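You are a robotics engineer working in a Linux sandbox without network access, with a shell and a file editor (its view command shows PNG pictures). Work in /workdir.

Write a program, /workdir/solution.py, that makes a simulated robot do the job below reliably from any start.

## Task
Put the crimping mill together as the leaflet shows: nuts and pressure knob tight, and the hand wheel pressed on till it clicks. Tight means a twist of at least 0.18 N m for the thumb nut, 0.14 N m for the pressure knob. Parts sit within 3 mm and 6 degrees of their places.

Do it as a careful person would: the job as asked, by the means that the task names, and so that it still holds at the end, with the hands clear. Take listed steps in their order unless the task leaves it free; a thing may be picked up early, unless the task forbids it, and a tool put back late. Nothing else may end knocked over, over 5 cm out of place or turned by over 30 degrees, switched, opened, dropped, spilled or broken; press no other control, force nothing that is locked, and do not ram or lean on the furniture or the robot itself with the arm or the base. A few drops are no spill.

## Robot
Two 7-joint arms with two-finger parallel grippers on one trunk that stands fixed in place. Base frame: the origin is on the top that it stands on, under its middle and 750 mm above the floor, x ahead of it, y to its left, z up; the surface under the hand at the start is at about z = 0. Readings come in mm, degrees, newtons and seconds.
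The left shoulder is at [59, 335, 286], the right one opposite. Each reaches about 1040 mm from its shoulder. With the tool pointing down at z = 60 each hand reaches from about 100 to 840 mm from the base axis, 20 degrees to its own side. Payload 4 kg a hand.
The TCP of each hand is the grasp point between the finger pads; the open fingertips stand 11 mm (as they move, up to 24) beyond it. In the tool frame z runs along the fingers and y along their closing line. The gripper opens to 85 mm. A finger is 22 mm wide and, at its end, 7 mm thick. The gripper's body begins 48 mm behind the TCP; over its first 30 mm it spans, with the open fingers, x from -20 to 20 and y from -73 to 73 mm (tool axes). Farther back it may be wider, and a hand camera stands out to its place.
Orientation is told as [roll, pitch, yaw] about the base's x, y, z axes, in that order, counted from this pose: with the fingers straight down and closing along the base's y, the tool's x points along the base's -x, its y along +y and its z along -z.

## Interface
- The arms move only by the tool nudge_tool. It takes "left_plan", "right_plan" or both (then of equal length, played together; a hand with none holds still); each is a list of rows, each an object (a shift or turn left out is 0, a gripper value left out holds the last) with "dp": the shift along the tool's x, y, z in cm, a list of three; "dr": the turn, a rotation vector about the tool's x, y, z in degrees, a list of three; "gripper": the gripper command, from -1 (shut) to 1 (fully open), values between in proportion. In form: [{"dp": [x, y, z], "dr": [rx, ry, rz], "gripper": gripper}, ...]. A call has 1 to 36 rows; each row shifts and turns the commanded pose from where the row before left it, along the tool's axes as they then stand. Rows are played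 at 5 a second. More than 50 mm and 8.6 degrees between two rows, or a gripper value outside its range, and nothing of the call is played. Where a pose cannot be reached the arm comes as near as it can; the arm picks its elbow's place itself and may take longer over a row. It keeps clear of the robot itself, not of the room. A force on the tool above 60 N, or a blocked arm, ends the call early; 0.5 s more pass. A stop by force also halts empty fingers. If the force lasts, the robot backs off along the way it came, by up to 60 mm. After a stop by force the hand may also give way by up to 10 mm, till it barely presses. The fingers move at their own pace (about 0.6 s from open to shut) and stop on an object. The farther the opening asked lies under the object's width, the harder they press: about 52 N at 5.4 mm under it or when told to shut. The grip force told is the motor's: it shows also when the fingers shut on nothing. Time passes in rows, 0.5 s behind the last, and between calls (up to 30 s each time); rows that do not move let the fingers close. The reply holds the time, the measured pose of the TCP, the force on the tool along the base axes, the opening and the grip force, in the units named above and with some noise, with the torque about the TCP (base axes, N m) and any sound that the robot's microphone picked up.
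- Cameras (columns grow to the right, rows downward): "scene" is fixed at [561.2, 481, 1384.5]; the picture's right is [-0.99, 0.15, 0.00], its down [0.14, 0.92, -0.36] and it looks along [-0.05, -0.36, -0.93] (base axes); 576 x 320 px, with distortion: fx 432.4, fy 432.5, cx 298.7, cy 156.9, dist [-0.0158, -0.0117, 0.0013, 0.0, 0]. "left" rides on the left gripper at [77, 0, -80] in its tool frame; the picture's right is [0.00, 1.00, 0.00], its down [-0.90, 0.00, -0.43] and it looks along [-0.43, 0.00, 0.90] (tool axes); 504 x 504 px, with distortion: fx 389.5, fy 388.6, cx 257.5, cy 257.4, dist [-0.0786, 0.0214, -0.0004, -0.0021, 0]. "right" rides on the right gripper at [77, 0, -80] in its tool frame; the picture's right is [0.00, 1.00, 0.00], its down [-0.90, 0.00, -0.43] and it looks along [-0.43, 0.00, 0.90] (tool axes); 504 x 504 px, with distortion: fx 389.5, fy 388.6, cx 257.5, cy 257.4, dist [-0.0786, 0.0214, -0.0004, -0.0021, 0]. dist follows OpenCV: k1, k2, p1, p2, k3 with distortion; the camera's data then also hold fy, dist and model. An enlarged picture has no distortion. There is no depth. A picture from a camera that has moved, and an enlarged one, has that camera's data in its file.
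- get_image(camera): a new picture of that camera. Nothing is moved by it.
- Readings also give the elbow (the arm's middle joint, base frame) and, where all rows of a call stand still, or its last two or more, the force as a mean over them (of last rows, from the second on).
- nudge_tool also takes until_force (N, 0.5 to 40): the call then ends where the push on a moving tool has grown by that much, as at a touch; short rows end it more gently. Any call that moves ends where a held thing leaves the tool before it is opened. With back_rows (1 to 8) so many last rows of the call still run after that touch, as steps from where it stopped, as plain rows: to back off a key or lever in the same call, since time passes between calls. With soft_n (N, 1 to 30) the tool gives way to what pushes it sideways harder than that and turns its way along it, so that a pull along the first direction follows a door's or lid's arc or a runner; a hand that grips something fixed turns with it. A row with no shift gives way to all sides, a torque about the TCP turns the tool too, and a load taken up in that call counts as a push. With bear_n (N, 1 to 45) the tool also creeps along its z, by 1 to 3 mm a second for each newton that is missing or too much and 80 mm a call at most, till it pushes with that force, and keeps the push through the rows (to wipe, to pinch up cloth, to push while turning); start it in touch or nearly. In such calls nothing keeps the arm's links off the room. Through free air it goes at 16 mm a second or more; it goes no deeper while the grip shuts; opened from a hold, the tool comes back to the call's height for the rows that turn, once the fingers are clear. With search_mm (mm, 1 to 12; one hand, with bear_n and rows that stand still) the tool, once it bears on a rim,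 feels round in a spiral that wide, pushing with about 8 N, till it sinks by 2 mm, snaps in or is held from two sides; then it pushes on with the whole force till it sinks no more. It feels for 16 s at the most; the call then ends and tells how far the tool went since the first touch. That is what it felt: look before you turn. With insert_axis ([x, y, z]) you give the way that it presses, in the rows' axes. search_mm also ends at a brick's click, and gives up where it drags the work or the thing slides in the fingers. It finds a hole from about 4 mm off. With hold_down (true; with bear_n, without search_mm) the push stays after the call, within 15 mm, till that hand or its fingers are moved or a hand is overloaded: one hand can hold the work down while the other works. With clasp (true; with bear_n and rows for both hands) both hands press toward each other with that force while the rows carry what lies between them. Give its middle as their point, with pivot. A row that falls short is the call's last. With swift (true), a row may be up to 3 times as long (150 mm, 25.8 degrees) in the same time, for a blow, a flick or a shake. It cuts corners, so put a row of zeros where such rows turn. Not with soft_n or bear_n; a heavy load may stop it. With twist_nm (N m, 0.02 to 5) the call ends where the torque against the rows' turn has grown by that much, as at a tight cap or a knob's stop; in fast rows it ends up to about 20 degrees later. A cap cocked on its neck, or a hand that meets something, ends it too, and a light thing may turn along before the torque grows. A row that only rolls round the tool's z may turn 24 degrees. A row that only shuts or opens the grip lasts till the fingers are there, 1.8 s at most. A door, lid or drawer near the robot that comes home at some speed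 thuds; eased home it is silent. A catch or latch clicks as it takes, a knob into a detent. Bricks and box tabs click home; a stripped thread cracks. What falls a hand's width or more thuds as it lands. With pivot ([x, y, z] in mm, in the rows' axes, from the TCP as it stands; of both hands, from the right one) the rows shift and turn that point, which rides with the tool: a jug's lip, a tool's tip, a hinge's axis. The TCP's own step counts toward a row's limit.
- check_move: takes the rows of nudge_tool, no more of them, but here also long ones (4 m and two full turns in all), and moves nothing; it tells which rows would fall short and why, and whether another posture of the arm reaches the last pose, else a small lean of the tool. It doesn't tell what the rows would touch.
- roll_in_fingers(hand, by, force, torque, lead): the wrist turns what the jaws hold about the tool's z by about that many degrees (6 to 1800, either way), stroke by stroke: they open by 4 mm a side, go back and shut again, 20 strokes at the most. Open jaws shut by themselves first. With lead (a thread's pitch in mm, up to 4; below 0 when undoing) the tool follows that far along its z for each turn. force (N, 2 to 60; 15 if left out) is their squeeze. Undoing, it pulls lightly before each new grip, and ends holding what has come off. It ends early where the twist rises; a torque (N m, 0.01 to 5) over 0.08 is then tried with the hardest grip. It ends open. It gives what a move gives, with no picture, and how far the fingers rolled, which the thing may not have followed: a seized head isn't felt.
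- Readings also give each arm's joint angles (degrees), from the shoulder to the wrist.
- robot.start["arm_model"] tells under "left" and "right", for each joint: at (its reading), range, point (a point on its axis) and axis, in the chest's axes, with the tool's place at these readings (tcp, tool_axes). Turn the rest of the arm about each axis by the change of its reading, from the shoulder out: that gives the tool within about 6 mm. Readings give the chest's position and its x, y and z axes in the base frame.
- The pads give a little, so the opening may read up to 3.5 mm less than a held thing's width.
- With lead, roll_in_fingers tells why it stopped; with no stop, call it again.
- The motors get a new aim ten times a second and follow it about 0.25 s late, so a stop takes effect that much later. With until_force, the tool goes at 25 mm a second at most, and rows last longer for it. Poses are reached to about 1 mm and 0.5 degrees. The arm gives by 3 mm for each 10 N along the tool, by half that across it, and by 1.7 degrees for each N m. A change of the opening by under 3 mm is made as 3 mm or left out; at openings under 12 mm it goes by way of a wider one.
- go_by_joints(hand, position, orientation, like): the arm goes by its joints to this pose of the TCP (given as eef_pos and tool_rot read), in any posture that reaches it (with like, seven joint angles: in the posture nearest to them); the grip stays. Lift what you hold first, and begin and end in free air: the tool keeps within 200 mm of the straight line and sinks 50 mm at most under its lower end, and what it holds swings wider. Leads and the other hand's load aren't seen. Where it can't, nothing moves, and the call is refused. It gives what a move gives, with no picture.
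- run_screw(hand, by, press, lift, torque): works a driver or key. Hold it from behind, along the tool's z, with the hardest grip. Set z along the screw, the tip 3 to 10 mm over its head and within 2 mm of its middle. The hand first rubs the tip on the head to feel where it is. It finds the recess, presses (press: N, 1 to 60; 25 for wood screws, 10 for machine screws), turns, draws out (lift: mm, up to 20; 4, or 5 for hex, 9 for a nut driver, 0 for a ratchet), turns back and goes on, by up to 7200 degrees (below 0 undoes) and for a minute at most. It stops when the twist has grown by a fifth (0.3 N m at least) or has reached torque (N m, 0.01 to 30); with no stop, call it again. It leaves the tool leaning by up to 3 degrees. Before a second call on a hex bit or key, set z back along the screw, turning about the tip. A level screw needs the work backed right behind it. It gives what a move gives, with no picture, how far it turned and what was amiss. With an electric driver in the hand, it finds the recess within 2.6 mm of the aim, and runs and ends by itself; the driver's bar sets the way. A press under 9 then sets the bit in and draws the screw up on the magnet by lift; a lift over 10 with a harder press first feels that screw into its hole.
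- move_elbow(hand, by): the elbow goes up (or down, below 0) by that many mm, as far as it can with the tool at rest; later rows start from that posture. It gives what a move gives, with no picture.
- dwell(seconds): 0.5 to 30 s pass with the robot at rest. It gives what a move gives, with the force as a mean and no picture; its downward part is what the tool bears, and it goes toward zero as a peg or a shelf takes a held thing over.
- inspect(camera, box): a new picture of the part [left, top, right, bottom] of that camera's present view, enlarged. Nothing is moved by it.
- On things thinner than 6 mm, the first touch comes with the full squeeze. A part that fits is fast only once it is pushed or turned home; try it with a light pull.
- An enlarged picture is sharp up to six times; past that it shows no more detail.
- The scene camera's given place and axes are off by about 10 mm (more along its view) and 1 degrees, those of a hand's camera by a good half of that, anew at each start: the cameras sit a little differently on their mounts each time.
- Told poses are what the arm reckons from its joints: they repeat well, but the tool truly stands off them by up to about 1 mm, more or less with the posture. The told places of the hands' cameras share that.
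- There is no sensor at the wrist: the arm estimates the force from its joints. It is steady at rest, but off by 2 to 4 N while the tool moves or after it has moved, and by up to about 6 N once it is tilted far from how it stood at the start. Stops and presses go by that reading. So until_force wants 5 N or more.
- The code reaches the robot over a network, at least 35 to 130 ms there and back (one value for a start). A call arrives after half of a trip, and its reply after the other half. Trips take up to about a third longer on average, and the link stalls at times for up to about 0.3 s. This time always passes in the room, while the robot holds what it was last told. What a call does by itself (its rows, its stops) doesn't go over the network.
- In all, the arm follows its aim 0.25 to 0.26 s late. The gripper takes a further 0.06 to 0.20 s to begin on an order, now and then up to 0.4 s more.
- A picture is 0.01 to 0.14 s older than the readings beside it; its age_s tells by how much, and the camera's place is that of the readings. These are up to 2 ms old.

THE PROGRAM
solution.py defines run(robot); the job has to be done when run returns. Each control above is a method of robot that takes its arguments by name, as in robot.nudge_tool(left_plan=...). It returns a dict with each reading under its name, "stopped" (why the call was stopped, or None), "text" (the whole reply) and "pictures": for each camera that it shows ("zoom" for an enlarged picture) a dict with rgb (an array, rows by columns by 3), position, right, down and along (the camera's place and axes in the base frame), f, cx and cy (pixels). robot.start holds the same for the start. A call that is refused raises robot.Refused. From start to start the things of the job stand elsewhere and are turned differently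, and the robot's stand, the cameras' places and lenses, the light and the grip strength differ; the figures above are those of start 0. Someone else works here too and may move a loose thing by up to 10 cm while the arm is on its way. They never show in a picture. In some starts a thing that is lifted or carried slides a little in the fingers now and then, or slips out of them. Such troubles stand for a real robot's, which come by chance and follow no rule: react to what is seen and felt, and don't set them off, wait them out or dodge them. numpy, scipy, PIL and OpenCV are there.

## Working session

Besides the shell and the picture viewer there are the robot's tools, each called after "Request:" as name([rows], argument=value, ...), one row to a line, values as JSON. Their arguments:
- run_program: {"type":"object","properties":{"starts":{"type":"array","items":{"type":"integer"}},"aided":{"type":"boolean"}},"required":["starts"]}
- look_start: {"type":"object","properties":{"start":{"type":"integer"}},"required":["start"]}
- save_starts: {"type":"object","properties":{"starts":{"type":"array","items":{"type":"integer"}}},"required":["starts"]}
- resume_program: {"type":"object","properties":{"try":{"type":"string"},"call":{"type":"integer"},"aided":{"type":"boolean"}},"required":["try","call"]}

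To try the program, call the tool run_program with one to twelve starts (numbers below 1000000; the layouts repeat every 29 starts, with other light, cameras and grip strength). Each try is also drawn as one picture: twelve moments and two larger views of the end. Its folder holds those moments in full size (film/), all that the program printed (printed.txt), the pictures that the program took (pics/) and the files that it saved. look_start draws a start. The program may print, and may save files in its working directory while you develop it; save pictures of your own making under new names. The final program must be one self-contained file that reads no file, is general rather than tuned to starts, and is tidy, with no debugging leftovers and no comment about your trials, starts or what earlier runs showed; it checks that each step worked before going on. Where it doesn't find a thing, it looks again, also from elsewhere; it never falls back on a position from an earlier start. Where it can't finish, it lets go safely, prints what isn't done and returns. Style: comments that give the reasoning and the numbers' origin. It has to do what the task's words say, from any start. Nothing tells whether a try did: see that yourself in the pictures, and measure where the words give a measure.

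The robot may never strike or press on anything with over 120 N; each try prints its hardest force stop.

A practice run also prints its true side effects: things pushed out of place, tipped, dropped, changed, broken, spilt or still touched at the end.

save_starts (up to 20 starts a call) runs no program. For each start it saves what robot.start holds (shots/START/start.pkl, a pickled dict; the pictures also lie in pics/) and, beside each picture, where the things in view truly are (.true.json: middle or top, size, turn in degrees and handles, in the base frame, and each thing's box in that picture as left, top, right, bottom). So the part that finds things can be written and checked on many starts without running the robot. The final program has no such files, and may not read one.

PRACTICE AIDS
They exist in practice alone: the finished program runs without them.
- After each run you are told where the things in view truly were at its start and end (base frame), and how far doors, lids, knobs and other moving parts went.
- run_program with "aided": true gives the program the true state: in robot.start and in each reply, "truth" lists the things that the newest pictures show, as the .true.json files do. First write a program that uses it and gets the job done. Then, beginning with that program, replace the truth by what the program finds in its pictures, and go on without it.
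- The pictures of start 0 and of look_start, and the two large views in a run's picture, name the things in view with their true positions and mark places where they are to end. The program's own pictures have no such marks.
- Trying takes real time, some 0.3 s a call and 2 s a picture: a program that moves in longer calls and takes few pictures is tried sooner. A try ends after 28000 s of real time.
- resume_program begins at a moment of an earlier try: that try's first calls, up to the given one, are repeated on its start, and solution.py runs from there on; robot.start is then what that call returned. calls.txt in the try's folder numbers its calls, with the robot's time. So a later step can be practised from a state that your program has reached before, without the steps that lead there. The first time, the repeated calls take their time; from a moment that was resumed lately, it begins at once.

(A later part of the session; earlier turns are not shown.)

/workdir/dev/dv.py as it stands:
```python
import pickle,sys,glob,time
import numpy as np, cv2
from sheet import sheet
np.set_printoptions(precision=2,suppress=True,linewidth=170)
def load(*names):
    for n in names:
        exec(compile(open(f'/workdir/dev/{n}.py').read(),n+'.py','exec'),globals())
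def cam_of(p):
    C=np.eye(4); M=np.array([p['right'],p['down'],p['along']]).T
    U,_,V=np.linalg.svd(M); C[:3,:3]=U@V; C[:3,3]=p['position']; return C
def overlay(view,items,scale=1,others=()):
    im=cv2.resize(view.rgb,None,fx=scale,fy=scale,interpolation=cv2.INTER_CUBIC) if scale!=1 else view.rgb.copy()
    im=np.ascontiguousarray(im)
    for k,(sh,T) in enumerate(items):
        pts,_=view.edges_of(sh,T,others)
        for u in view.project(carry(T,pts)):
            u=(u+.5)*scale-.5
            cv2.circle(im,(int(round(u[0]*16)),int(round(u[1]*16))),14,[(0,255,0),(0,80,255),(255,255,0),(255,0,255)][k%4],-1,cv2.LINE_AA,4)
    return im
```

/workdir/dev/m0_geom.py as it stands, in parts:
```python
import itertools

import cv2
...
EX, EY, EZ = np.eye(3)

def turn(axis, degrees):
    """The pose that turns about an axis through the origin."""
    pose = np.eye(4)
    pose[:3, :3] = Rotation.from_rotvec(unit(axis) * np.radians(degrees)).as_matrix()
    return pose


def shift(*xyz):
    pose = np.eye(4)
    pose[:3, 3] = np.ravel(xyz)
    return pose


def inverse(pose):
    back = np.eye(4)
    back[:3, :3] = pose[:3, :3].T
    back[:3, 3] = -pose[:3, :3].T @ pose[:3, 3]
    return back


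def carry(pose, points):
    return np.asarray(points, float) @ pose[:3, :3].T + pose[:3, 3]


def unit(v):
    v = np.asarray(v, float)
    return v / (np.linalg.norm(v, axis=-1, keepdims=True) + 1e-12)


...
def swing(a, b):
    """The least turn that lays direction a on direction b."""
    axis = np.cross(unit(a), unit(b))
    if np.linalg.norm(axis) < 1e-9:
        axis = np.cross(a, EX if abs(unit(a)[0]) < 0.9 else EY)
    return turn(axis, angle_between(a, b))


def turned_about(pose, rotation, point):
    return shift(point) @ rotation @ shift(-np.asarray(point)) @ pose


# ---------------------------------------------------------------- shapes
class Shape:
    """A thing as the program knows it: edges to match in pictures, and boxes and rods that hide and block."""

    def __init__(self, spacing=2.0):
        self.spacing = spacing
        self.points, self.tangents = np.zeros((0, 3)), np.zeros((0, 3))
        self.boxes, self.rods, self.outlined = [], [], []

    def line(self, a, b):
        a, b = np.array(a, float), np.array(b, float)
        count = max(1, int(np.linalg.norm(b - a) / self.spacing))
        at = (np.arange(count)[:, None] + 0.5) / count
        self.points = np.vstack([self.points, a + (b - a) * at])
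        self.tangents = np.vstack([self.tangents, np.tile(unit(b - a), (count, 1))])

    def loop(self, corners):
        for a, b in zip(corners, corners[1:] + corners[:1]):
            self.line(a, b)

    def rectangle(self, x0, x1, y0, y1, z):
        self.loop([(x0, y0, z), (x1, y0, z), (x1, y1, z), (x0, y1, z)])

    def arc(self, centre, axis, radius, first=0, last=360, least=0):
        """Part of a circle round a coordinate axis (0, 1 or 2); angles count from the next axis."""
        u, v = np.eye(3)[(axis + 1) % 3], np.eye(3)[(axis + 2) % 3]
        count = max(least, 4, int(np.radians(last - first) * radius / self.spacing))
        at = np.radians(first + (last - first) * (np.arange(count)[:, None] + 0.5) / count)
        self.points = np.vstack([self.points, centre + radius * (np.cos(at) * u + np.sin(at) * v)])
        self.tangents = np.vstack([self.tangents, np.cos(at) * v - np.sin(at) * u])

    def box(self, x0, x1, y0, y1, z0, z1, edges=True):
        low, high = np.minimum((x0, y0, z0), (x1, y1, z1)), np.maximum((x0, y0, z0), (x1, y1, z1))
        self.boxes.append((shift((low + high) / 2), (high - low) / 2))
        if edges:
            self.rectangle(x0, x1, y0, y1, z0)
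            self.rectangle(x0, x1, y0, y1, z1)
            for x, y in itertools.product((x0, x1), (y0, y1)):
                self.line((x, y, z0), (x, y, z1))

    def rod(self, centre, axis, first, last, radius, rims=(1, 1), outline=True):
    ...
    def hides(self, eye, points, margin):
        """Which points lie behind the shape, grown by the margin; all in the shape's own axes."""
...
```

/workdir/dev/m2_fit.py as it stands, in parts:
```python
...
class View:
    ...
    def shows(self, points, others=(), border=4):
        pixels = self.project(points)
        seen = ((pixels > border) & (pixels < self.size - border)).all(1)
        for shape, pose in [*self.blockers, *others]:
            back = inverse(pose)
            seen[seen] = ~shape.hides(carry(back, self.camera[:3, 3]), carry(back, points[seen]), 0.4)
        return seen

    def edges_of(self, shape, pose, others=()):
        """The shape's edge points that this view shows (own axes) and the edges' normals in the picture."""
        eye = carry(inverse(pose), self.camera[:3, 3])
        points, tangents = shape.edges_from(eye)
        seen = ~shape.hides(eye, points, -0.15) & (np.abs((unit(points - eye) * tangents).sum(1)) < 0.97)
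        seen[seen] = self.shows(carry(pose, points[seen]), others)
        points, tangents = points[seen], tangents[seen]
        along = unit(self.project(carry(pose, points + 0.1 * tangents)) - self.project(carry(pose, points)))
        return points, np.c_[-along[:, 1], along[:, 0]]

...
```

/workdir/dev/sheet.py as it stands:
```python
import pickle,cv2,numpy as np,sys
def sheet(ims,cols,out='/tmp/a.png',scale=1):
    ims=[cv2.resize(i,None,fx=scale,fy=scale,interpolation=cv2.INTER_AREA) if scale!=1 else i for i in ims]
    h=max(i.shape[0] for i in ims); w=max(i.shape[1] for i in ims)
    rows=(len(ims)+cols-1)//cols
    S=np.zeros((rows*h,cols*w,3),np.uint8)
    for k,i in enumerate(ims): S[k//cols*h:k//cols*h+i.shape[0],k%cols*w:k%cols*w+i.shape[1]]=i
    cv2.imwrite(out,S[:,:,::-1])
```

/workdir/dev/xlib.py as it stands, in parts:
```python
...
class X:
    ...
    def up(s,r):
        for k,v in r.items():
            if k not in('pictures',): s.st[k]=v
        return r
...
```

View /tmp/a.png

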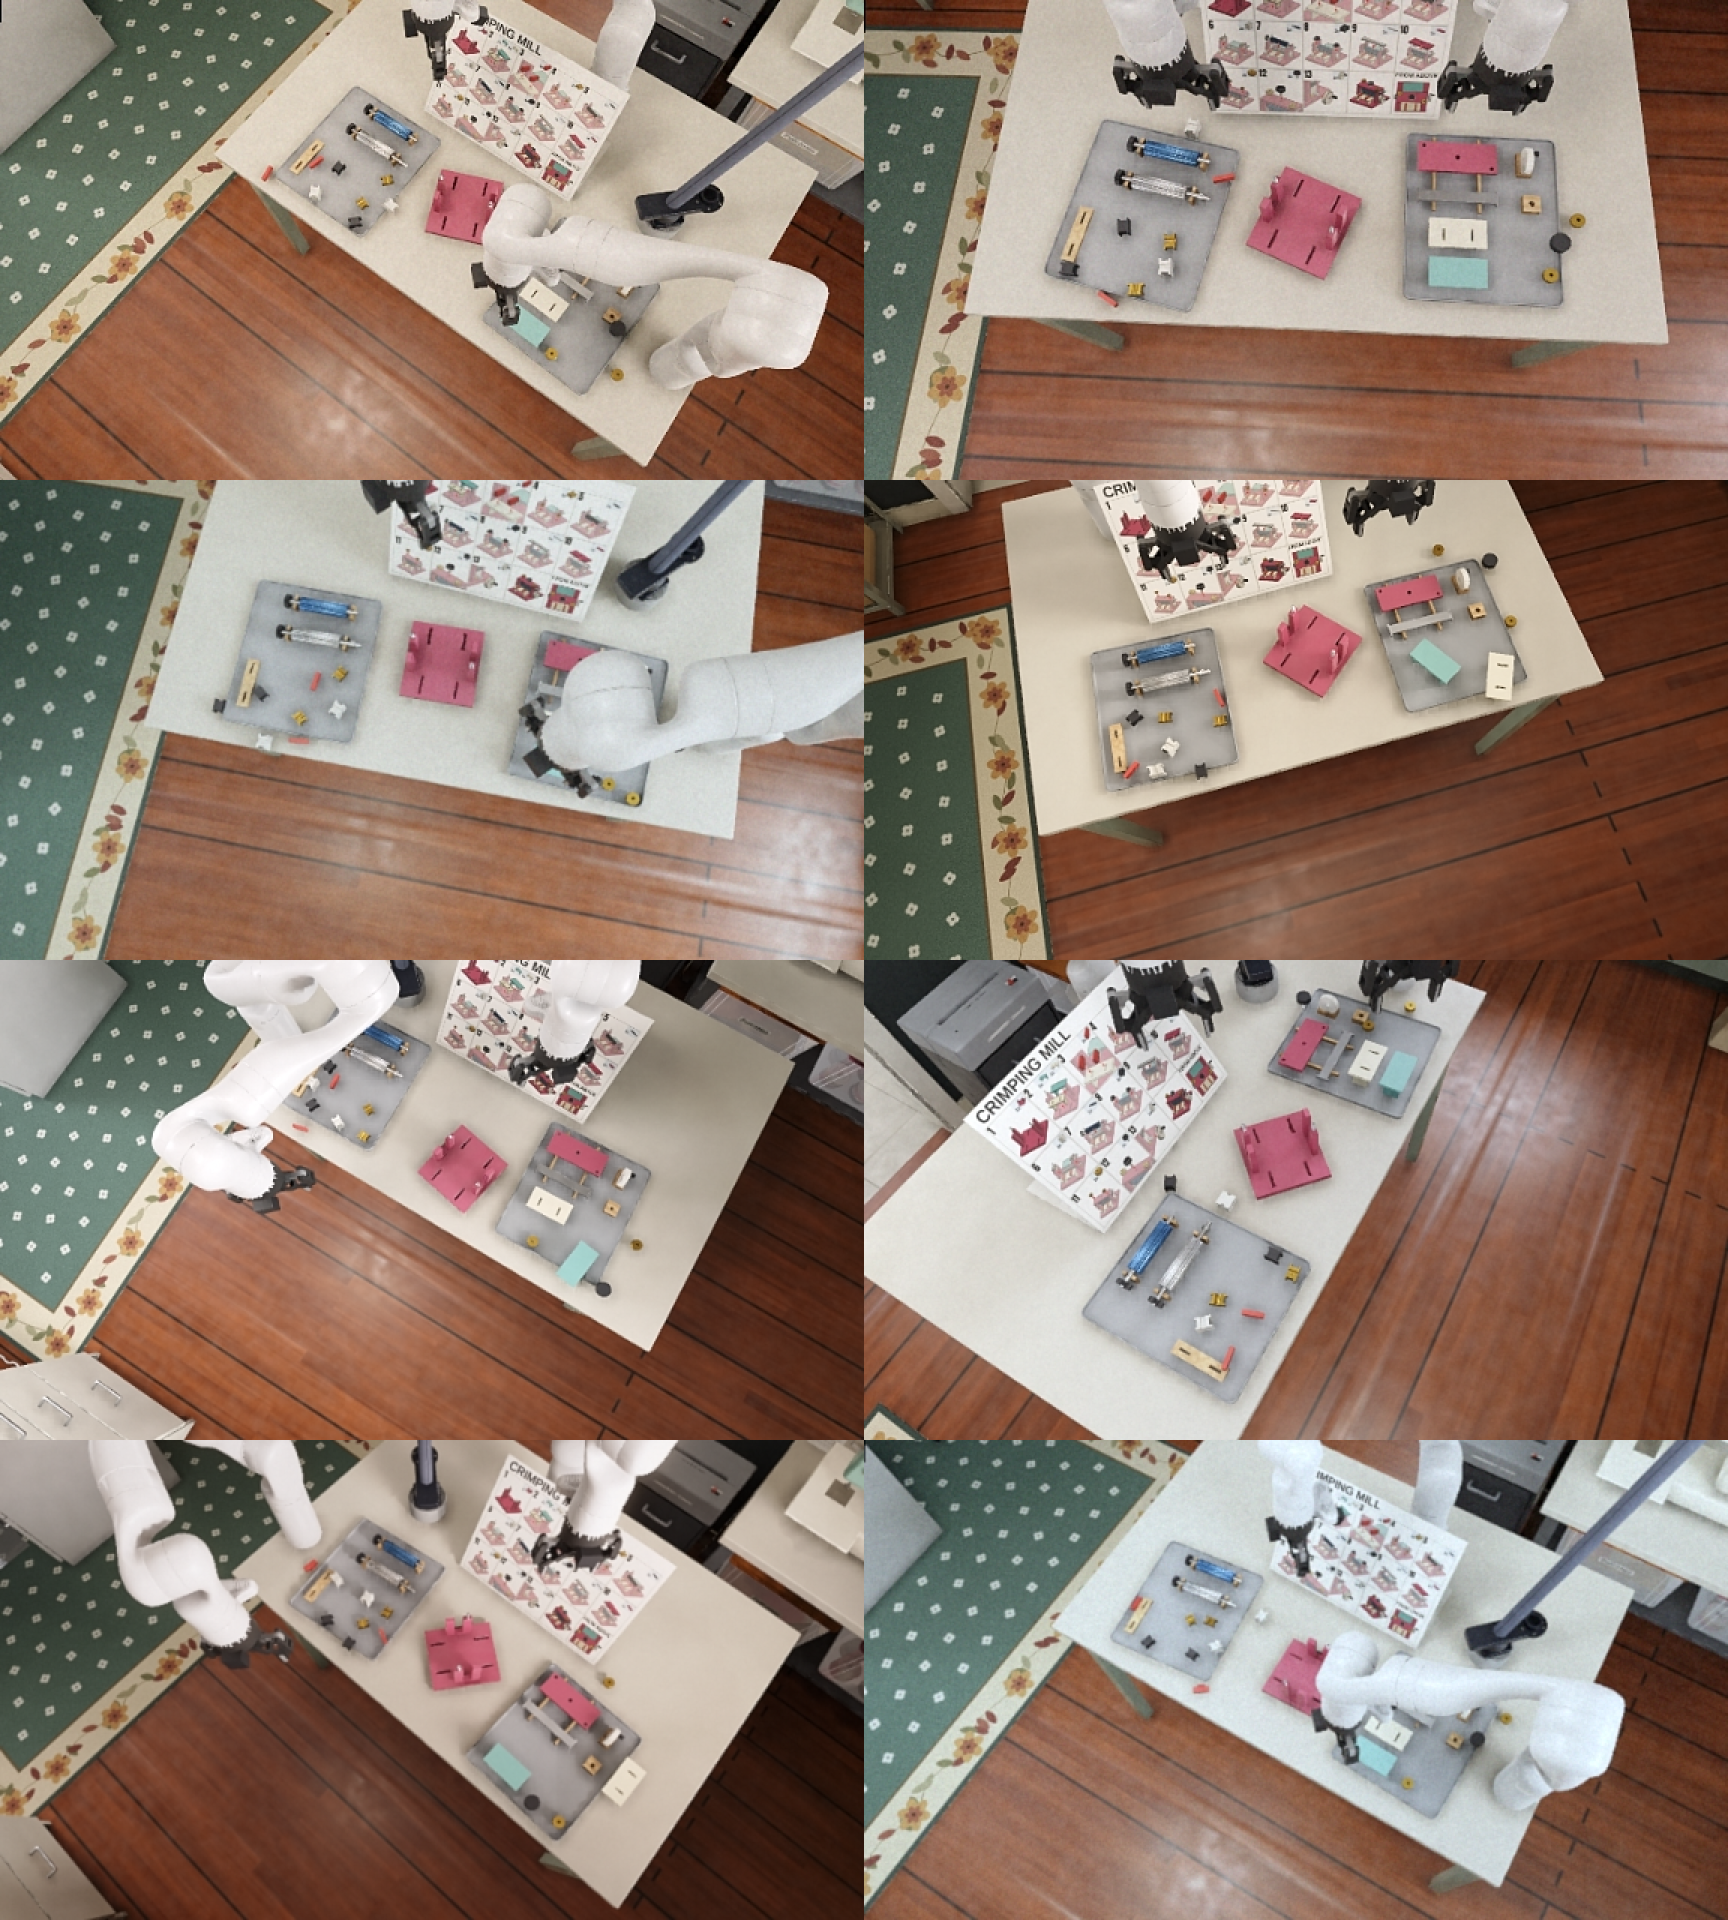

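```bash
cd /workdir/dev; python3 - <<'E'
import re
s=open('m0_geom.py').read()
head=s[:s.index('# ---------------------------------------------------------------- shapes')]
head=head.replace("import itertools\n","import functools\nimport itertools\n")
head=head.replace('''def turn(axis, degrees):
    """The pose that turns about an axis through the origin."""
    pose = np.eye(4)
    pose[:3, :3] = Rotation.from_rotvec(unit(axis) * np.radians(degrees)).as_matrix()
    return pose
''','''def turn(axis, degrees):
    """The pose that turns about an axis through the origin."""
    pose = np.eye(4)
    pose[:3, :3] = cv2.Rodrigues(unit(axis) * np.radians(degrees))[0]
    return pose
''')
head=head.replace('''def turned_about(''','''def upright(side, up, origin=(0, 0, 0)):
    """The pose whose z is up and whose y lies as near to side as it can."""
    z = unit(up)
    x = unit(np.cross(side, z))
    pose = shift(origin)
    pose[:3, :3] = np.c_[x, np.cross(z, x), z]
    return pose


def turned_about(''')
shape='''# ---------------------------------------------------------------- shapes
class Shape:
    """A thing as the program knows it: edges to match in pictures, and boxes and rods that hide and block."""

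    def __init__(self, spacing=2.0):
        self.spacing = spacing
        self.points, self.tangents, self.sunk = np.zeros((0, 3)), np.zeros((0, 3)), np.zeros(0)
        self.boxes, self.rods, self.outlined = [], [], []

    def add_edge(self, points, tangents, sunk=0.0):
        """sunk is the depth of an edge that lies in a hollow which the boxes leave out."""
        self.points, self.tangents = np.vstack([self.points, points]), np.vstack([self.tangents, tangents])
        self.sunk = np.r_[self.sunk, np.full(len(points), sunk)]

    def line(self, a, b, sunk=0.0):
        a, b = np.array(a, float), np.array(b, float)
        count = max(1, int(np.linalg.norm(b - a) / self.spacing))
        at = (np.arange(count)[:, None] + 0.5) / count
        self.add_edge(a + (b - a) * at, np.tile(unit(b - a), (count, 1)), sunk)

    def rectangle(self, x0, x1, y0, y1, z, sunk=0.0):
        corners = [(x0, y0, z), (x1, y0, z), (x1, y1, z), (x0, y1, z)]
        for a, b in zip(corners, corners[1:] + corners[:1]):
            self.line(a, b, sunk)

    def slot(self, x, y, z, half_width, half_length, chamfer):
        """A slot along y in a top face: the outer and the inner edge of its chamfer."""
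        for wider in (0, chamfer):
            self.rectangle(x - half_width - wider, x + half_width + wider, y - half_length - wider,
                           y + half_length + wider, z - chamfer + wider, chamfer - wider)

    def arc(self, centre, axis, radius, first=0, last=360, least=4):
        """Part of a circle round a coordinate axis (0, 1 or 2); angles count from the next axis."""
        u, v = np.eye(3)[(axis + 1) % 3], np.eye(3)[(axis + 2) % 3]
        count = max(least, int(np.radians(last - first) * radius / self.spacing))
        at = np.radians(first + (last - first) * (np.arange(count)[:, None] + 0.5) / count)
        self.add_edge(centre + radius * (np.cos(at) * u + np.sin(at) * v), np.cos(at) * v - np.sin(at) * u)

    def box(self, x0, x1, y0, y1, z0, z1, edges=True):
        low, high = np.minimum((x0, y0, z0), (x1, y1, z1)), np.maximum((x0, y0, z0), (x1, y1, z1))
        self.boxes.append((shift((low + high) / 2), (high - low) / 2))
        if edges:
            self.rectangle(x0, x1, y0, y1, z0)
            self.rectangle(x0, x1, y0, y1, z1)
            for x, y in itertools.product((x0, x1), (y0, y1)):
                self.line((x, y, z0), (x, y, z1))

    def rod(self, centre, axis, first, last, radius, rims=(1, 1), outline=True):
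        """A cylinder along a coordinate axis, from centre + first to centre + last."""
        along = np.eye(3)[axis]
        entry = (shift(centre + along * (first + last) / 2) @ swing(EZ, along), radius, abs(last - first) / 2)
        self.rods.append(entry)
        if outline:
            self.outlined.append(entry)
        for end, wanted in zip((first, last), rims):
            if wanted:
                self.arc(centre + along * end, axis, radius)

    def edges_from(self, eye):
        """The edge points that this eye sees and their tangents, with the outlines that the rods have from there."""
        points, tangents = [self.points], [self.tangents]
        for pose, radius, half in self.outlined:
            local = carry(inverse(pose), eye)
            reach = np.hypot(*local[:2])
            if reach > 1.5 * radius:
                count = max(2, int(2 * half / self.spacing))
                z = ((np.arange(count) + 0.5) / count * 2 - 1) * half
                for side in (-1, 1):
                    at = np.arctan2(local[1], local[0]) + side * np.arccos(radius / reach)
                    touch = np.tile((radius * np.cos(at), radius * np.sin(at)), (count, 1))
                    points.append(carry(pose, np.c_[touch, z]))
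                    tangents.append(np.tile(pose[:3, 2], (count, 1)))
        points, tangents = np.vstack(points), np.vstack(tangents)
        probes = points.copy()
        probes[:len(self.sunk), 2] += self.sunk
        seen = (self.entry(eye, probes, -0.15) >= 1) & (np.abs((unit(points - eye) * tangents).sum(1)) < 0.97)
        return points[seen], tangents[seen]

    def entry(self, eye, points, margin):
        """Where the ray from the eye (0) through each point (1) enters the shape, grown by the margin; inf for a miss."""
        first = np.full(len(points), np.inf)
        with np.errstate(divide="ignore", invalid="ignore"):
            for pose, half in self.boxes:
                start, ray = (eye - pose[:3, 3]) @ pose[:3, :3], (points - eye) @ pose[:3, :3]
                t0, t1 = (-half - margin - start) / ray, (half + margin - start) / ray
                enter, leave = np.minimum(t0, t1).max(1), np.maximum(t0, t1).min(1)
                first = np.where((enter < leave) & (leave > 0) & (enter < first), enter, first)
            for pose, radius, half in self.rods:
                start, ray = (eye - pose[:3, 3]) @ pose[:3, :3], (points - eye) @ pose[:3, :3]
                a, b = (ray[:, :2] ** 2).sum(1), ray[:, :2] @ start[:2]
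                root = np.sqrt(b * b - a * (start[:2] @ start[:2] - (radius + margin) ** 2))
                t0, t1 = (-half - margin - start[2]) / ray[:, 2], (half + margin - start[2]) / ray[:, 2]
                enter = np.maximum((-b - root) / a, np.minimum(t0, t1))
                leave = np.minimum((-b + root) / a, np.maximum(t0, t1))
                first = np.where((enter < leave) & (leave > 0) & (enter < first), enter, first)
        return first

    @functools.cached_property
    def skin(self):
        """Points all over the surface, 4 mm apart, and wider apart on what is bulky."""
        def spread(half, step):
            return np.linspace(-half, half, int(np.ceil(2 * half / step)) + 1)

        points = []
        for pose, half in self.boxes:
            step = max(4.0, half.max() / 12)
            grid = np.stack(np.meshgrid(*[spread(h, step) for h in half]), -1).reshape(-1, 3)
            points.append(carry(pose, grid[np.isclose(np.abs(grid), half).any(1)]))
        for pose, radius, half in self.rods:
            step = max(4.0, radius / 4)
            rings = [(radius, z) for z in spread(half, step)]
            rings += [(r, z) for r in np.arange(radius - step, 0, -step) for z in (-half, half)]
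            for r, z in rings:
                at = spread(np.pi, step / max(r, 2 * step))
                points.append(carry(pose, np.c_[r * np.cos(at), r * np.sin(at), np.full(len(at), z)]))
        return np.vstack(points)


'''
open('m0_geom.py','w').write(head+shape)
s=open('m2_fit.py').read()
s=s.replace("seen[seen] = ~shape.hides(carry(back, self.camera[:3, 3]), carry(back, points[seen]), 0.4)","seen[seen] = shape.entry(carry(back, self.camera[:3, 3]), carry(back, points[seen]), 0.4) >= 1")
s=s.replace('''        eye = carry(inverse(pose), self.camera[:3, 3])
        points, tangents = shape.edges_from(eye)
        seen = ~shape.hides(eye, points, -0.15) & (np.abs((unit(points - eye) * tangents).sum(1)) < 0.97)
        seen[seen] = self.shows(carry(pose, points[seen]), others)
''','''        points, tangents = shape.edges_from(carry(inverse(pose), self.camera[:3, 3]))
        seen = self.shows(carry(pose, points), others)
''')
open('m2_fit.py','w').write(s)
E
cat > m1_parts.py <<'E'
# ---------------------------------------------------------------- the kit
# All sizes were measured on the parts with the hand cameras. A part's own axes are those that it has in the
# finished mill: x along the rollers toward the hand wheel, y from the feed table to the delivery table, z up.
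ORIGIN = np.zeros(3)
SIDES = (-1, 1)
POST_TOP, STUD_TOP = 88.0, 109.2
STUDS = ((60, -20), (-60, 20))


def frame_shape():
    shape = Shape(2.37)
    shape.box(-75, 75, -80, 80, 0, 12)
    for sx, sy in itertools.product(SIDES, SIDES):
        shape.slot(36 * sx, 52 * sy, 12, 2.25, 17.3, 1.2)
        # A post, with a chamfer of 1.5 x 2 mm on the three sides that lead a bearing in.
        x0, x1, y0, y1, neck = 54 * sx, 66 * sx, 10.4 * sy, 30 * sy, POST_TOP - 2
        shape.box(x0, x1, y0, y1, 12, neck, edges=False)
        shape.box(x0 + 1.5 * sx, x1 - 1.5 * sx, y0 + 1.5 * sy, y1, 12, POST_TOP, edges=False)
        shape.rectangle(x0 + 1.5 * sx, x1 - 1.5 * sx, y0 + 1.5 * sy, y1, POST_TOP)
        shape.line((x0, y0, neck), (x1, y0, neck))
        for x in (x0, x1):
            shape.line((x, y0, 20), (x, y0, neck))
            shape.line((x, y1, 12), (x, y1, neck))
            shape.line((x, y0, neck), (x, y1, neck))
    for x, y in STUDS:
        shape.box(x - 6, x + 6, -10.4, 10.4, 12, 20, edges=False)
        for face in (x - 6, x + 6):
            shape.line((face, -10.4, 20), (face, 10.4, 20))
        shape.rod(np.array([x, y, 0]), 2, POST_TOP, STUD_TOP - 1, 3, rims=(0, 0))
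        shape.arc(np.array([x, y, STUD_TOP]), 2, 2.3, least=10)
    return shape


def table_shape(slotted):
    shape = Shape(2.37)
    shape.box(-48, 48, -25, 25, 35, 41)
    for sx in SIDES:
        shape.box(34 * sx, 38 * sx, -17, 17, 0, 35)
        if slotted:
            shape.slot(24 * sx, -3, 41, 1.7, 10.3, 1.0)
    return shape


def guide_shape():
    shape = Shape(1.13)
    shape.box(-4, 4, -19, 19, -3, 10)
    shape.box(-1.5, 1.5, -10.1, 10.1, -10, -3)
    return shape


def bearing_shape(height, notches):
    """An H seen from above, whose grooves take the posts; notches tells the ends (-1, 1) that take a shaft."""
    shape = Shape(1.13)
    thick, wide, core, groove, notch, top = 9.4, 14.0, 10.0, 6.4, 4.25, height / 2
    for sy in SIDES:
        shape.box(-thick, thick, sy * notch, sy * core, -top, top, edges=False)
        for sx in SIDES:
            shape.box(sx * groove, sx * thick, sy * core, sy * wide, 1.5 - top, top - 1.5, edges=False)
            shape.box(sx * (groove + 1.2), sx * thick, sy * core, sy * wide, -top, top, edges=False)
            shape.line((sx * thick, sy * wide, -top), (sx * thick, sy * wide, top))
            shape.line((sx * groove, sy * wide, 1 - top), (sx * groove, sy * wide, top - 1))
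            for sz in SIDES:
                shape.line((sx * thick, sy * notch * (sz in notches), sz * top), (sx * thick, sy * wide, sz * top))
                shape.line((sx * thick, sy * wide, sz * top), (sx * (groove + 1), sy * wide, sz * top))
                shape.line((sx * groove, sy * core, sz * (top - 1)), (sx * groove, sy * wide, sz * (top - 1)))
        for sz in SIDES:
            shape.line((-groove, sy * core, sz * top), (groove, sy * core, sz * top))
            if sz in notches:
                shape.line((-thick, sy * notch, sz * top), (thick, sy * notch, sz * top))
    shape.box(-thick, thick, -notch, notch, notch * (-1 in notches) - top, top - notch * (1 in notches), edges=False)
    for sz, sx in itertools.product(notches, SIDES):
        shape.arc(np.array([sx * thick, 0, sz * top]), 0, notch, *((200, 340) if sz > 0 else (20, 160)))
    return shape


def roller_shape(driven):
    shape = Shape(1.87)
    shape.rod(ORIGIN, 0, -48.7, 48.7, 13.95)
    shape.rod(ORIGIN, 0, -72, -48.7, 4, rims=(0, 0))
    shape.rod(ORIGIN, 0, -81, -72, 14.3)
    if driven:
        shape.rod(ORIGIN, 0, 48.7, 73, 4, rims=(0, 0))
        shape.rod(ORIGIN, 0, 73, 80, 7.5)
        shape.rod(ORIGIN, 0, 80, 91, 4, rims=(0, 1))
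    else:
        shape.rod(ORIGIN, 0, 48.7, 69.2, 4, rims=(0, 1))
    return shape


def bar_shape():
    shape = Shape(2.37)
    shape.box(-66.6, 66.6, -9.6, 9.6, -3.9, 3.9)
    for sx in SIDES:
        shape.box(66.6 * sx, 70.6 * sx, -13.8, 13.8, -3.9, 3.9)
    return shape


def yoke_shape():
    shape = Shape(2.37)
    shape.box(-70, 70, -28, 28, -4, 4)
    for (x, y), radius in zip(STUDS + ((0, 0),), (3.75, 3.75, 4.3)):
        for z in (-4, 4):
            shape.arc(np.array([x, y, z]), 2, radius, least=16)
    return shape


def nut_shape():
    shape = Shape(1.13)
    shape.rod(ORIGIN, 2, 5.8, 14.3, 12.8, rims=(1, 0))
    shape.rod(ORIGIN, 2, 0, 5.8, 7, rims=(1, 0))
    shape.arc(15 * EZ, 2, 12.1)
    for z in (0, 15):
        shape.arc(z * EZ, 2, 3.2)
    return shape


def knob_shape():
    shape = Shape(1.13)
    shape.rod(ORIGIN, 2, 21.9, 33.9, 16.8, rims=(1, 0))
    shape.rod(ORIGIN, 2, 0, 21.9, 4, rims=(1, 0))
    shape.arc(34.9 * EZ, 2, 15.6)
    return shape


def wheel_shape():
    shape = Shape(1.13)
    shape.rod(ORIGIN, 0, -6, 6, 22.8)
    shape.arc(6 * EX, 0, 4.24)
    shape.arc(-6 * EX, 0, 5.3)
    shape.rod(15 * EZ, 0, 6, 22, 4.6, rims=(0, 1))
    return shape


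def tray_shape(fixtures):
    """A tray of 266 x 306 mm with its wooden fixtures (x, y, half sizes, top)."""
    shape = Shape(5.0)
    shape.box(-133, 133, -153, 153, 0, 5, edges=False)
    for side in SIDES:
        shape.box(126 * side, 133 * side, -153, 153, 0, 10, edges=False)
        shape.box(-133, 133, 146 * side, 153 * side, 0, 10, edges=False)
        shape.line((133 * side, -135, 9), (133 * side, 135, 9))
        shape.line((-115, 153 * side, 9), (115, 153 * side, 9))
    for x, y, half_x, half_y, top in fixtures:
        shape.box(x - half_x, x + half_x, y - half_y, y + half_y, 5, top, edges=False)
        shape.rectangle(x - half_x, x + half_x, y - half_y, y + half_y, top)
    return shape


def leaflet_shape():
    """The board of 418 x 297 mm that leans back at 55 degrees, from the middle of its lower edge; with its grid."""
    shape, lean = Shape(6.0), turn(EX, 55)
    shape.boxes.append((lean @ shift(0, 148.5, -3), np.array([209, 148.5, 2.5])))
    for u in (-209, 209, *(80.2 * (np.arange(6) - 2.5))):
        shape.line(carry(lean, (u, 8.4, 0)), carry(lean, (u, 264.9, 0)))
    for v in (0, 297, *(8.4 + 85.5 * np.arange(4))):
        shape.line(carry(lean, (-200, v, 0)), carry(lean, (200, v, 0)))
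    return shape


class Faces:
    """Two opposite faces to grip: the line along which the fingers close, their distance, and a patch of them.

    The patch lies midway between the faces, at centre, with these half sizes. enough is the part of it (mm^2)
    that makes a sure grip; fits tells whether the fingers are then out of the way at the part's seat.
    """

    def __init__(self, across, width, centre, half, enough, fits=True):
        self.across, self.width, self.centre, self.enough, self.fits = across, width, np.array(centre, float), enough, fits
        steps = [np.arange(0.25 - h, h, 0.5) if h else np.zeros(1) for h in half]
        self.patch = self.centre + np.stack(np.meshgrid(*steps), -1).reshape(-1, 3)

    def turned(self, pose):
        other = Faces(pose[:3, :3] @ self.across, self.width, carry(pose, self.centre), (0, 0, 0), self.enough, self.fits)
        other.patch = carry(pose, self.patch)
        return other


HALF_TURN = [np.eye(4), turn(EZ, 180)]
ANY_WAY_UP = HALF_TURN + [turn(EX, 180), turn(EY, 180)]


def all_round(axis):
    return [turn(axis, degrees) for degrees in range(0, 360, 15)]


class Kind:
    """A kind of part.

    twins are the turns that leave it the same, round the axis (0 or 2) that it is round about, if any.
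    It begins to engage entry mm before its seat, and may be let go up to drop mm above it, guided as it is there.
    """

    def __init__(self, name, shape, colour, twins, faces=(), seats=(), entry=0.0, drop=0.0, round_about=None):
        self.name, self.shape, self.colour, self.twins = name, shape, colour, twins
        self.seats, self.entry, self.drop, self.round_about = seats, entry, drop, round_about
        self.faces = list(faces) if round_about is None else [f.turned(t) for f in faces for t in twins[:12]]
        self.middle = (shape.skin.min(0) + shape.skin.max(0)) / 2
        self.radius = np.linalg.norm(shape.skin - self.middle, axis=1).max()


def table_kind(name, colour, slotted, y):
    return Kind(name, table_shape(slotted), colour, HALF_TURN[:2 - slotted], [Faces(EY, 50, (0, 0, 38), (9, 0, 3), 100)],
                [shift(0, y, TABLE_TOP - 41)], entry=53 - TABLE_TOP, drop=1.0)


def bearing_kind(name, colour, height, notches, bottom):
    faces = [Faces(EX, 18.8, ORIGIN, (0, 9, height / 2), 190),
             Faces(EY, 28, ORIGIN, (9, 0, height / 2), 190, fits=False),
             Faces(EZ, height, ORIGIN, (9, 9, 0), 190, fits=False)]
    return Kind(name, bearing_shape(height, notches), colour, ANY_WAY_UP if len(notches) == 2 else HALF_TURN, faces,
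                [shift(x, 0, bottom + height / 2) for x in (-60, 60)], entry=POST_TOP - bottom, drop=24.0)


def roller_kind(name, colour, driven, height):
    return Kind(name, roller_shape(driven), colour, all_round(EX), [Faces(EY, 27.5, ORIGIN, (9, 0, 2), 72)],
                [shift(0, 0, height)], entry=POST_TOP + 4 - height, drop=10.0, round_about=0)


TABLE_TOP = 45.0
FRAME = Kind("frame", frame_shape(), "crimson", HALF_TURN)
FEED = table_kind("feed table", "pale", True, -52)
DELIVERY = table_kind("delivery table", "teal", False, 52)
GUIDE = Kind("paper guide", guide_shape(), "red", HALF_TURN,
             [Faces(EX, 8, (0, 0, 3.5), (0, 9, 6.5), 190), Faces(EY, 38, (0, 0, 3.5), (4, 0, 6.5), 90)],
             [shift(x, -55, TABLE_TOP + 3) for x in (-24, 24)], entry=7.0, drop=2.0)
LOW = bearing_kind("low bearing", "brass", 12.3, (1,), 20.0)
LOWER = roller_kind("lower roller", "steel", True, 32.05)
MIDDLE = bearing_kind("middle bearing", "pale", 27.3, (-1, 1), 32.3)
UPPER = roller_kind("upper roller", "blue", False, 59.35)
TOP = bearing_kind("top bearing", "black", 18.0, (-1,), 59.6)
BAR = Kind("pressure bar", bar_shape(), "steel", ANY_WAY_UP, [Faces(EY, 19.2, ORIGIN, (9, 0, 4), 130)],
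           [shift(0, 0, 81.6)], entry=10.4, drop=2.0)
YOKE = Kind("yoke", yoke_shape(), "crimson", HALF_TURN, [Faces(EY, 56, ORIGIN, (9, 0, 4), 130)],
            [shift(0, 0, 92)], entry=STUD_TOP - POST_TOP, drop=2.0)
NUT = Kind("thumb nut", nut_shape(), "brass", all_round(EZ), [Faces(EY, 25.6, (0, 0, 10.4), (3, 0, 4.5), 50)],
           [shift(x, y, 96) for x, y in STUDS], entry=STUD_TOP - 96, round_about=2)
KNOB = Kind("pressure knob", knob_shape(), "black", all_round(EZ), [Faces(EY, 33.6, (0, 0, 28.4), (3, 0, 6), 66)],
            [shift(0, 0, 85.6)], entry=10.4, round_about=2)
WHEEL = Kind("hand wheel", wheel_shape(), "pale", all_round(EX), [Faces(EY, 45.6, ORIGIN, (6, 0, 3), 72)],
             [shift(86, 0, 32.05)], entry=11.0, round_about=0)
# The leaflet's steps 2 to 13, in its order.
PARTS = (FEED, DELIVERY, GUIDE, LOW, LOWER, MIDDLE, UPPER, TOP, BAR, YOKE, NUT, KNOB, WHEEL)

ROLLER_TRAY = Kind("roller tray", tray_shape([(-101, -71, 12, 50, 13)] + [
    (x, y, 3, 15, 28) for x in (-48, 72) for y in (46, 114)]), "grey", HALF_TURN[:1])
YOKE_TRAY = Kind("yoke tray", tray_shape([(-85, 75, 3, 70, 14), (-5, 75, 3, 70, 14), (85, 25, 15, 15, 19),
                                          (75, 100, 14, 22, 16)]), "grey", HALF_TURN[:1])
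LEAFLET = Kind("leaflet", leaflet_shape(), "pale", HALF_TURN[:1])


class Thing:
    """One thing in the room; seat is its pose in the frame's axes once it has been fitted there."""

    def __init__(self, kind, pose):
        self.kind, self.pose, self.seat = kind, pose, None

    @property
    def middle(self):
        return carry(self.pose, self.kind.middle)


def finger_tip(opening):
    """How far the tips stand beyond the TCP: 11 mm when open and 24 mm when shut, on links of 57.5 mm."""
    return 11.5 + np.sqrt(57.5 ** 2 - (37 - (85 - opening) / 2) ** 2) - 44


@functools.cache
def hand_shape(opening):
    """The gripper at this opening (whole mm), its camera and the wrist, in the tool's axes."""
    shape, inner, tip = Shape(), opening / 2, finger_tip(opening)
    for side in SIDES:
        shape.box(-11, 11, side * inner, side * (inner + 7), tip - 37.5, tip, edges=False)
        shape.box(-7.5, 7.5, side * inner, side * (inner + 13.5), tip - 38, tip - 7, edges=False)
        shape.box(-14, 14, side * (inner + 2), side * (inner + 35), tip - 65, tip - 37, edges=False)
        shape.box(-19.5, 19.5, side * min(inner + 2, 13), side * (inner + 13), -60, tip - 39, edges=False)
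    shape.box(-20, 20, -73, 73, -95, -48, edges=False)
    shape.box(66, 98, -14, 14, -113, -84, edges=False)
    shape.box(-57, -32, -25, 25, -123, -79, edges=False)
    shape.rod(ORIGIN, 2, -170, -90, 45, rims=(0, 0), outline=False)
    shape.rod(ORIGIN, 2, -360, -170, 68, rims=(0, 0), outline=False)
    return shape


E
cat > t.py <<'E'
from dv import *
import dv
t=time.time(); load('m0_geom','m1_parts','m2_fit'); globals().update(vars(dv)); print(time.time()-t)
for k in PARTS+(FRAME,ROLLER_TRAY,LEAFLET): print(k.name,len(k.shape.points),len(k.shape.skin),k.middle,round(k.radius,1))
print(len(hand_shape(20).skin))
log=pickle.load(open('../runs/007_start3/log.pkl','rb'))
print([(p['tag'],p['hand']) for p in log])
ims=[p['rgb'] for p in log if p['tag'] in('nut','knob','wheel','holder')]
sheet(ims,4,scale=0.75)
E
python3 t.py
```

```text
0.4381117820739746
feed table 564 1174 [ 0.   0.  20.5] 57.9
delivery table 484 1174 [ 0.   0.  20.5] 57.9
paper guide 304 180 [0. 0. 0.] 21.8
low bearing 282 380 [0. 0. 0.] 17.9
lower roller 251 1212 [5.   0.   0.07] 87.2
middle bearing 424 608 [0. 0. 0.] 21.7
upper roller 201 1072 [-5.9   0.    0.07] 76.5
top bearing 322 456 [0. 0. 0.] 19.1
pressure bar 388 402 [0. 0. 0.] 72.0
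yoke 436 618 [0. 0. 0.] 75.5
thumb nut 210 244 [-0.07  0.    7.15] 14.7
pressure knob 201 302 [ 0.    0.   16.95] 23.9
hand wheel 329 302 [8. 0. 0.] 26.8
frame 1476 4326 [ 0.   0.  54.1] 122.3
roller tray 304 2526 [ 0.  0. 14.] 203.2
leaflet 732 950 [  0.    87.63 119.92] 256.4
4746
[('frame', 'right'), ('frame', 'right'), ('frame', 'right'), ('frame', 'right'), ('frame', 'right'), ('frame', 'right'), ('frame', 'right'), ('frame', 'right'), ('frame', 'right'), ('frame', 'right'), ('frame', 'right'), ('frame', 'right'), ('frame', 'right'), ('frame', 'right'), ('frame', 'right'), ('frame', 'right'), ('frame', 'right'), ('frame', 'right'), ('frame', 'right'), ('frame', 'right'), ('frame', 'right'), ('frame', 'right'), ('frame', 'right'), ('frame', 'right'), ('frame', 'right'), ('frame', 'right'), ('frame', 'right'), ('frame', 'right'), ('frame', 'right'), ('frame', 'right'), ('frame', 'right'), ('frame', 'right'), ('frame', 'right'), ('frame', 'right'), ('frame', 'right'), ('low', 'right'), ('low', 'right'), ('low', 'right'), ('low', 'right'), ('mid', 'right'), ('mid', 'right'), ('mid', 'right'), ('mid', 'right'), ('top', 'right'), ('top', 'right'), ('top', 'right'), ('top', 'right'), ('guide', 'right'), ('guide', 'right'), ('guide', 'right'), ('guide', 'right'), ('lower', 'right'), ('lower', 'right'), ('lower', 'right'), ('lower', 'right'), ('upper', 'right'), ('upper', 'right'), ('upper', 'right'), ('upper', 'right'), ('bar', 'left'), ('bar', 'left'), ('bar', 'left'), ('bar', 'left'), ('yoke', 'left'), ('yoke', 'left'), ('yoke', 'left'), ('yoke', 'left'), ('feed', 'left'), ('feed', 'left'), ('feed', 'left'), ('feed', 'left'), ('deliv', 'left'), ('deliv', 'left'), ('deliv', 'left'), ('deliv', 'left'), ('nut', 'left'), ('nut', 'left'), ('nut', 'left'), ('nut', 'left'), ('knob',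 'left'), ('knob', 'left'), ('knob', 'left'), ('knob', 'left'), ('wheel', 'left'), ('wheel', 'left'), ('wheel', 'left'), ('wheel', 'left'), ('holder', 'left'), ('holder', 'left'), ('holder', 'left'), ('holder', 'left')]
```

View /tmp/a.png

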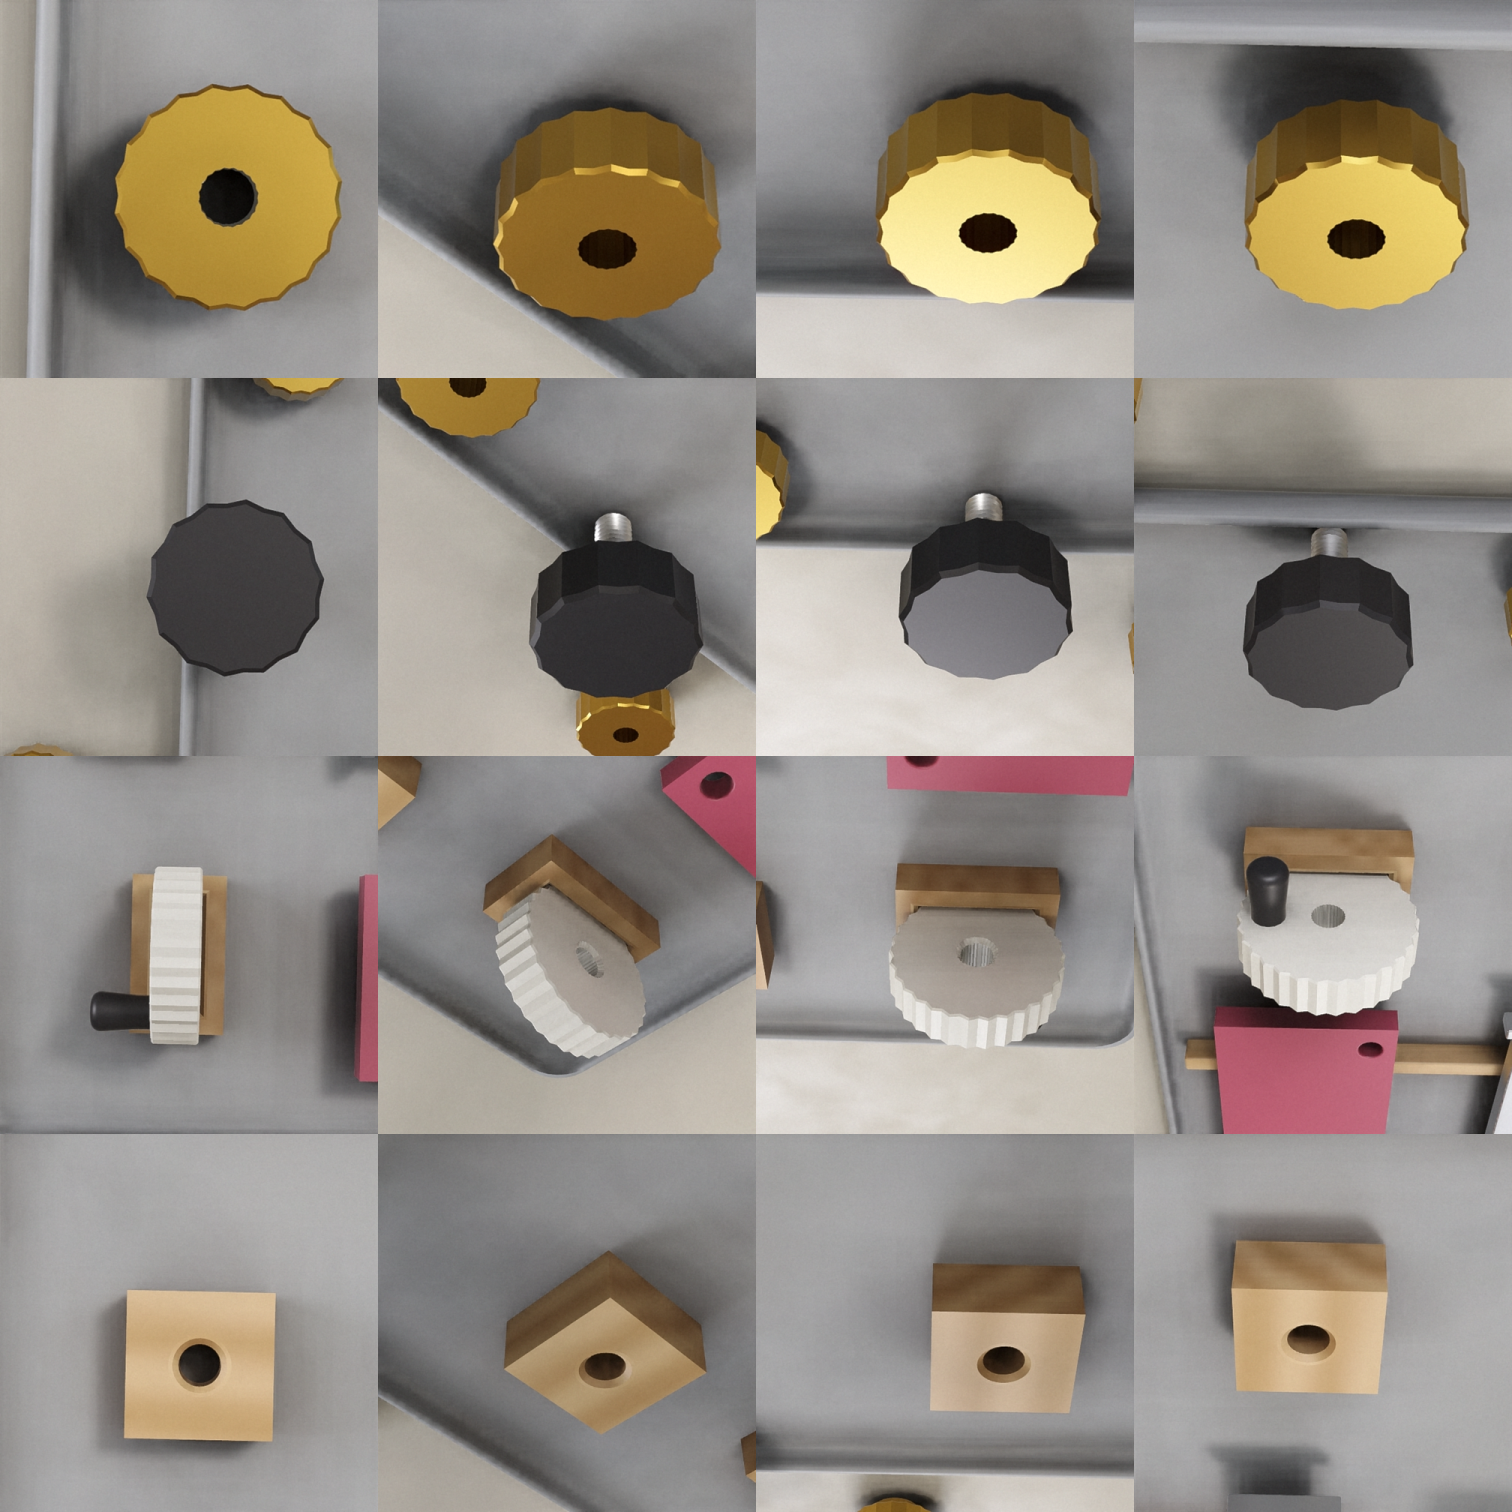

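```bash
cd /workdir/dev
cat > t.py <<'E'
from dv import *
import dv
load('m0_geom','m1_parts','m2_fit'); globals().update(vars(dv))
log=pickle.load(open('../runs/007_start3/log.pkl','rb'))
for p in log[:8]+log[35:39]:
    T=np.eye(4);T[:3,:3]=p['R'];T[:3,3]=p['p']
    M=inverse(T)@cam_of(p)
    print(p['tag'],p['f'],p['cx'],p['cy'],M[:3,3],Rotation.from_matrix(M[:3,:3]).as_euler('xyz',degrees=True),p['rgb'].shape,p.get('age_s'))
print(repr(log[0]['right']),repr(log[0]['position']),log[0].keys())
E
python3 t.py; cat ../runs/010_start3/calls.txt | head -20
```

```text
frame 389.5 257.5 257.4 [ 76.74   0.6  -79.77] [-25.54  -0.09  90.07] (504, 504, 3) 0.032
frame 1280.1 494.2 495.0 [ 76.83   0.56 -79.87] [-25.52  -0.09  90.06] (504, 504, 3) 0.022
frame 1277.2 24.9 495.1 [ 76.83   0.56 -79.87] [-25.52  -0.08  90.06] (504, 504, 3) 0.035
frame 1280.8 494.5 24.4 [ 76.79   0.47 -79.87] [-25.52  -0.07  90.05] (504, 504, 3) 0.035
frame 1276.5 25.0 24.5 [ 76.76   0.37 -79.77] [-25.51  -0.07  90.05] (504, 504, 3) 0.025
frame 389.5 257.5 257.4 [ 77.68   0.46 -79.57] [-25.52  -0.01  89.95] (504, 504, 3) 0.047
frame 1280.1 494.2 495.0 [ 77.62   0.33 -79.67] [-25.52   0.03  89.91] (504, 504, 3) 0.026
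frame 1277.2 24.9 495.1 [ 77.62   0.33 -79.77] [-25.52   0.06  89.88] (504, 504, 3) 0.039
low 2171.9 254.5 254.1 [ 77.6    0.52 -79.8 ] [-25.51  -0.02  90.05] (504, 504, 3) 0.044
low 2171.9 254.5 254.1 [ 77.81   0.18 -80.47] [-25.46  -0.04  89.99] (504, 504, 3) 0.038
low 2171.9 254.5 254.1 [ 76.93   0.11 -80.12] [-25.45  -0.06  90.11] (504, 504, 3) 0.05
low 2171.9 254.5 254.1 [ 75.92  -0.5  -80.32] [-25.48  -0.02  89.96] (504, 504, 3) 0.021
array([ 0.37,  0.93, -0.  ]) array([412.9, -65.8, 338.1]) dict_keys(['position', 'right', 'down', 'along', 'f', 'cx', 'cy', 'fy', 'dist', 'model', 'age_s', 'rgb', 'tag', 'hand', 'p', 'R', 'w', 'q', 'truth'])
1 3.0 s nudge_tool
2 8.1 s nudge_tool
3 13.5 s nudge_tool
4 14.9 s nudge_tool
5 15.6 s nudge_tool
6 16.4 s nudge_tool
7 17.5 s dwell
8 17.6 s inspect
9 17.7 s inspect
10 19.2 s nudge_tool
11 20.3 s dwell
12 20.4 s inspect
13 20.5 s inspect
14 23.5 s nudge_tool
15 24.8 s nudge_tool
16 25.9 s dwell
17 26.0 s inspect
18 26.1 s inspect
19 27.5 s nudge_tool
20 28.5 s dwell
```

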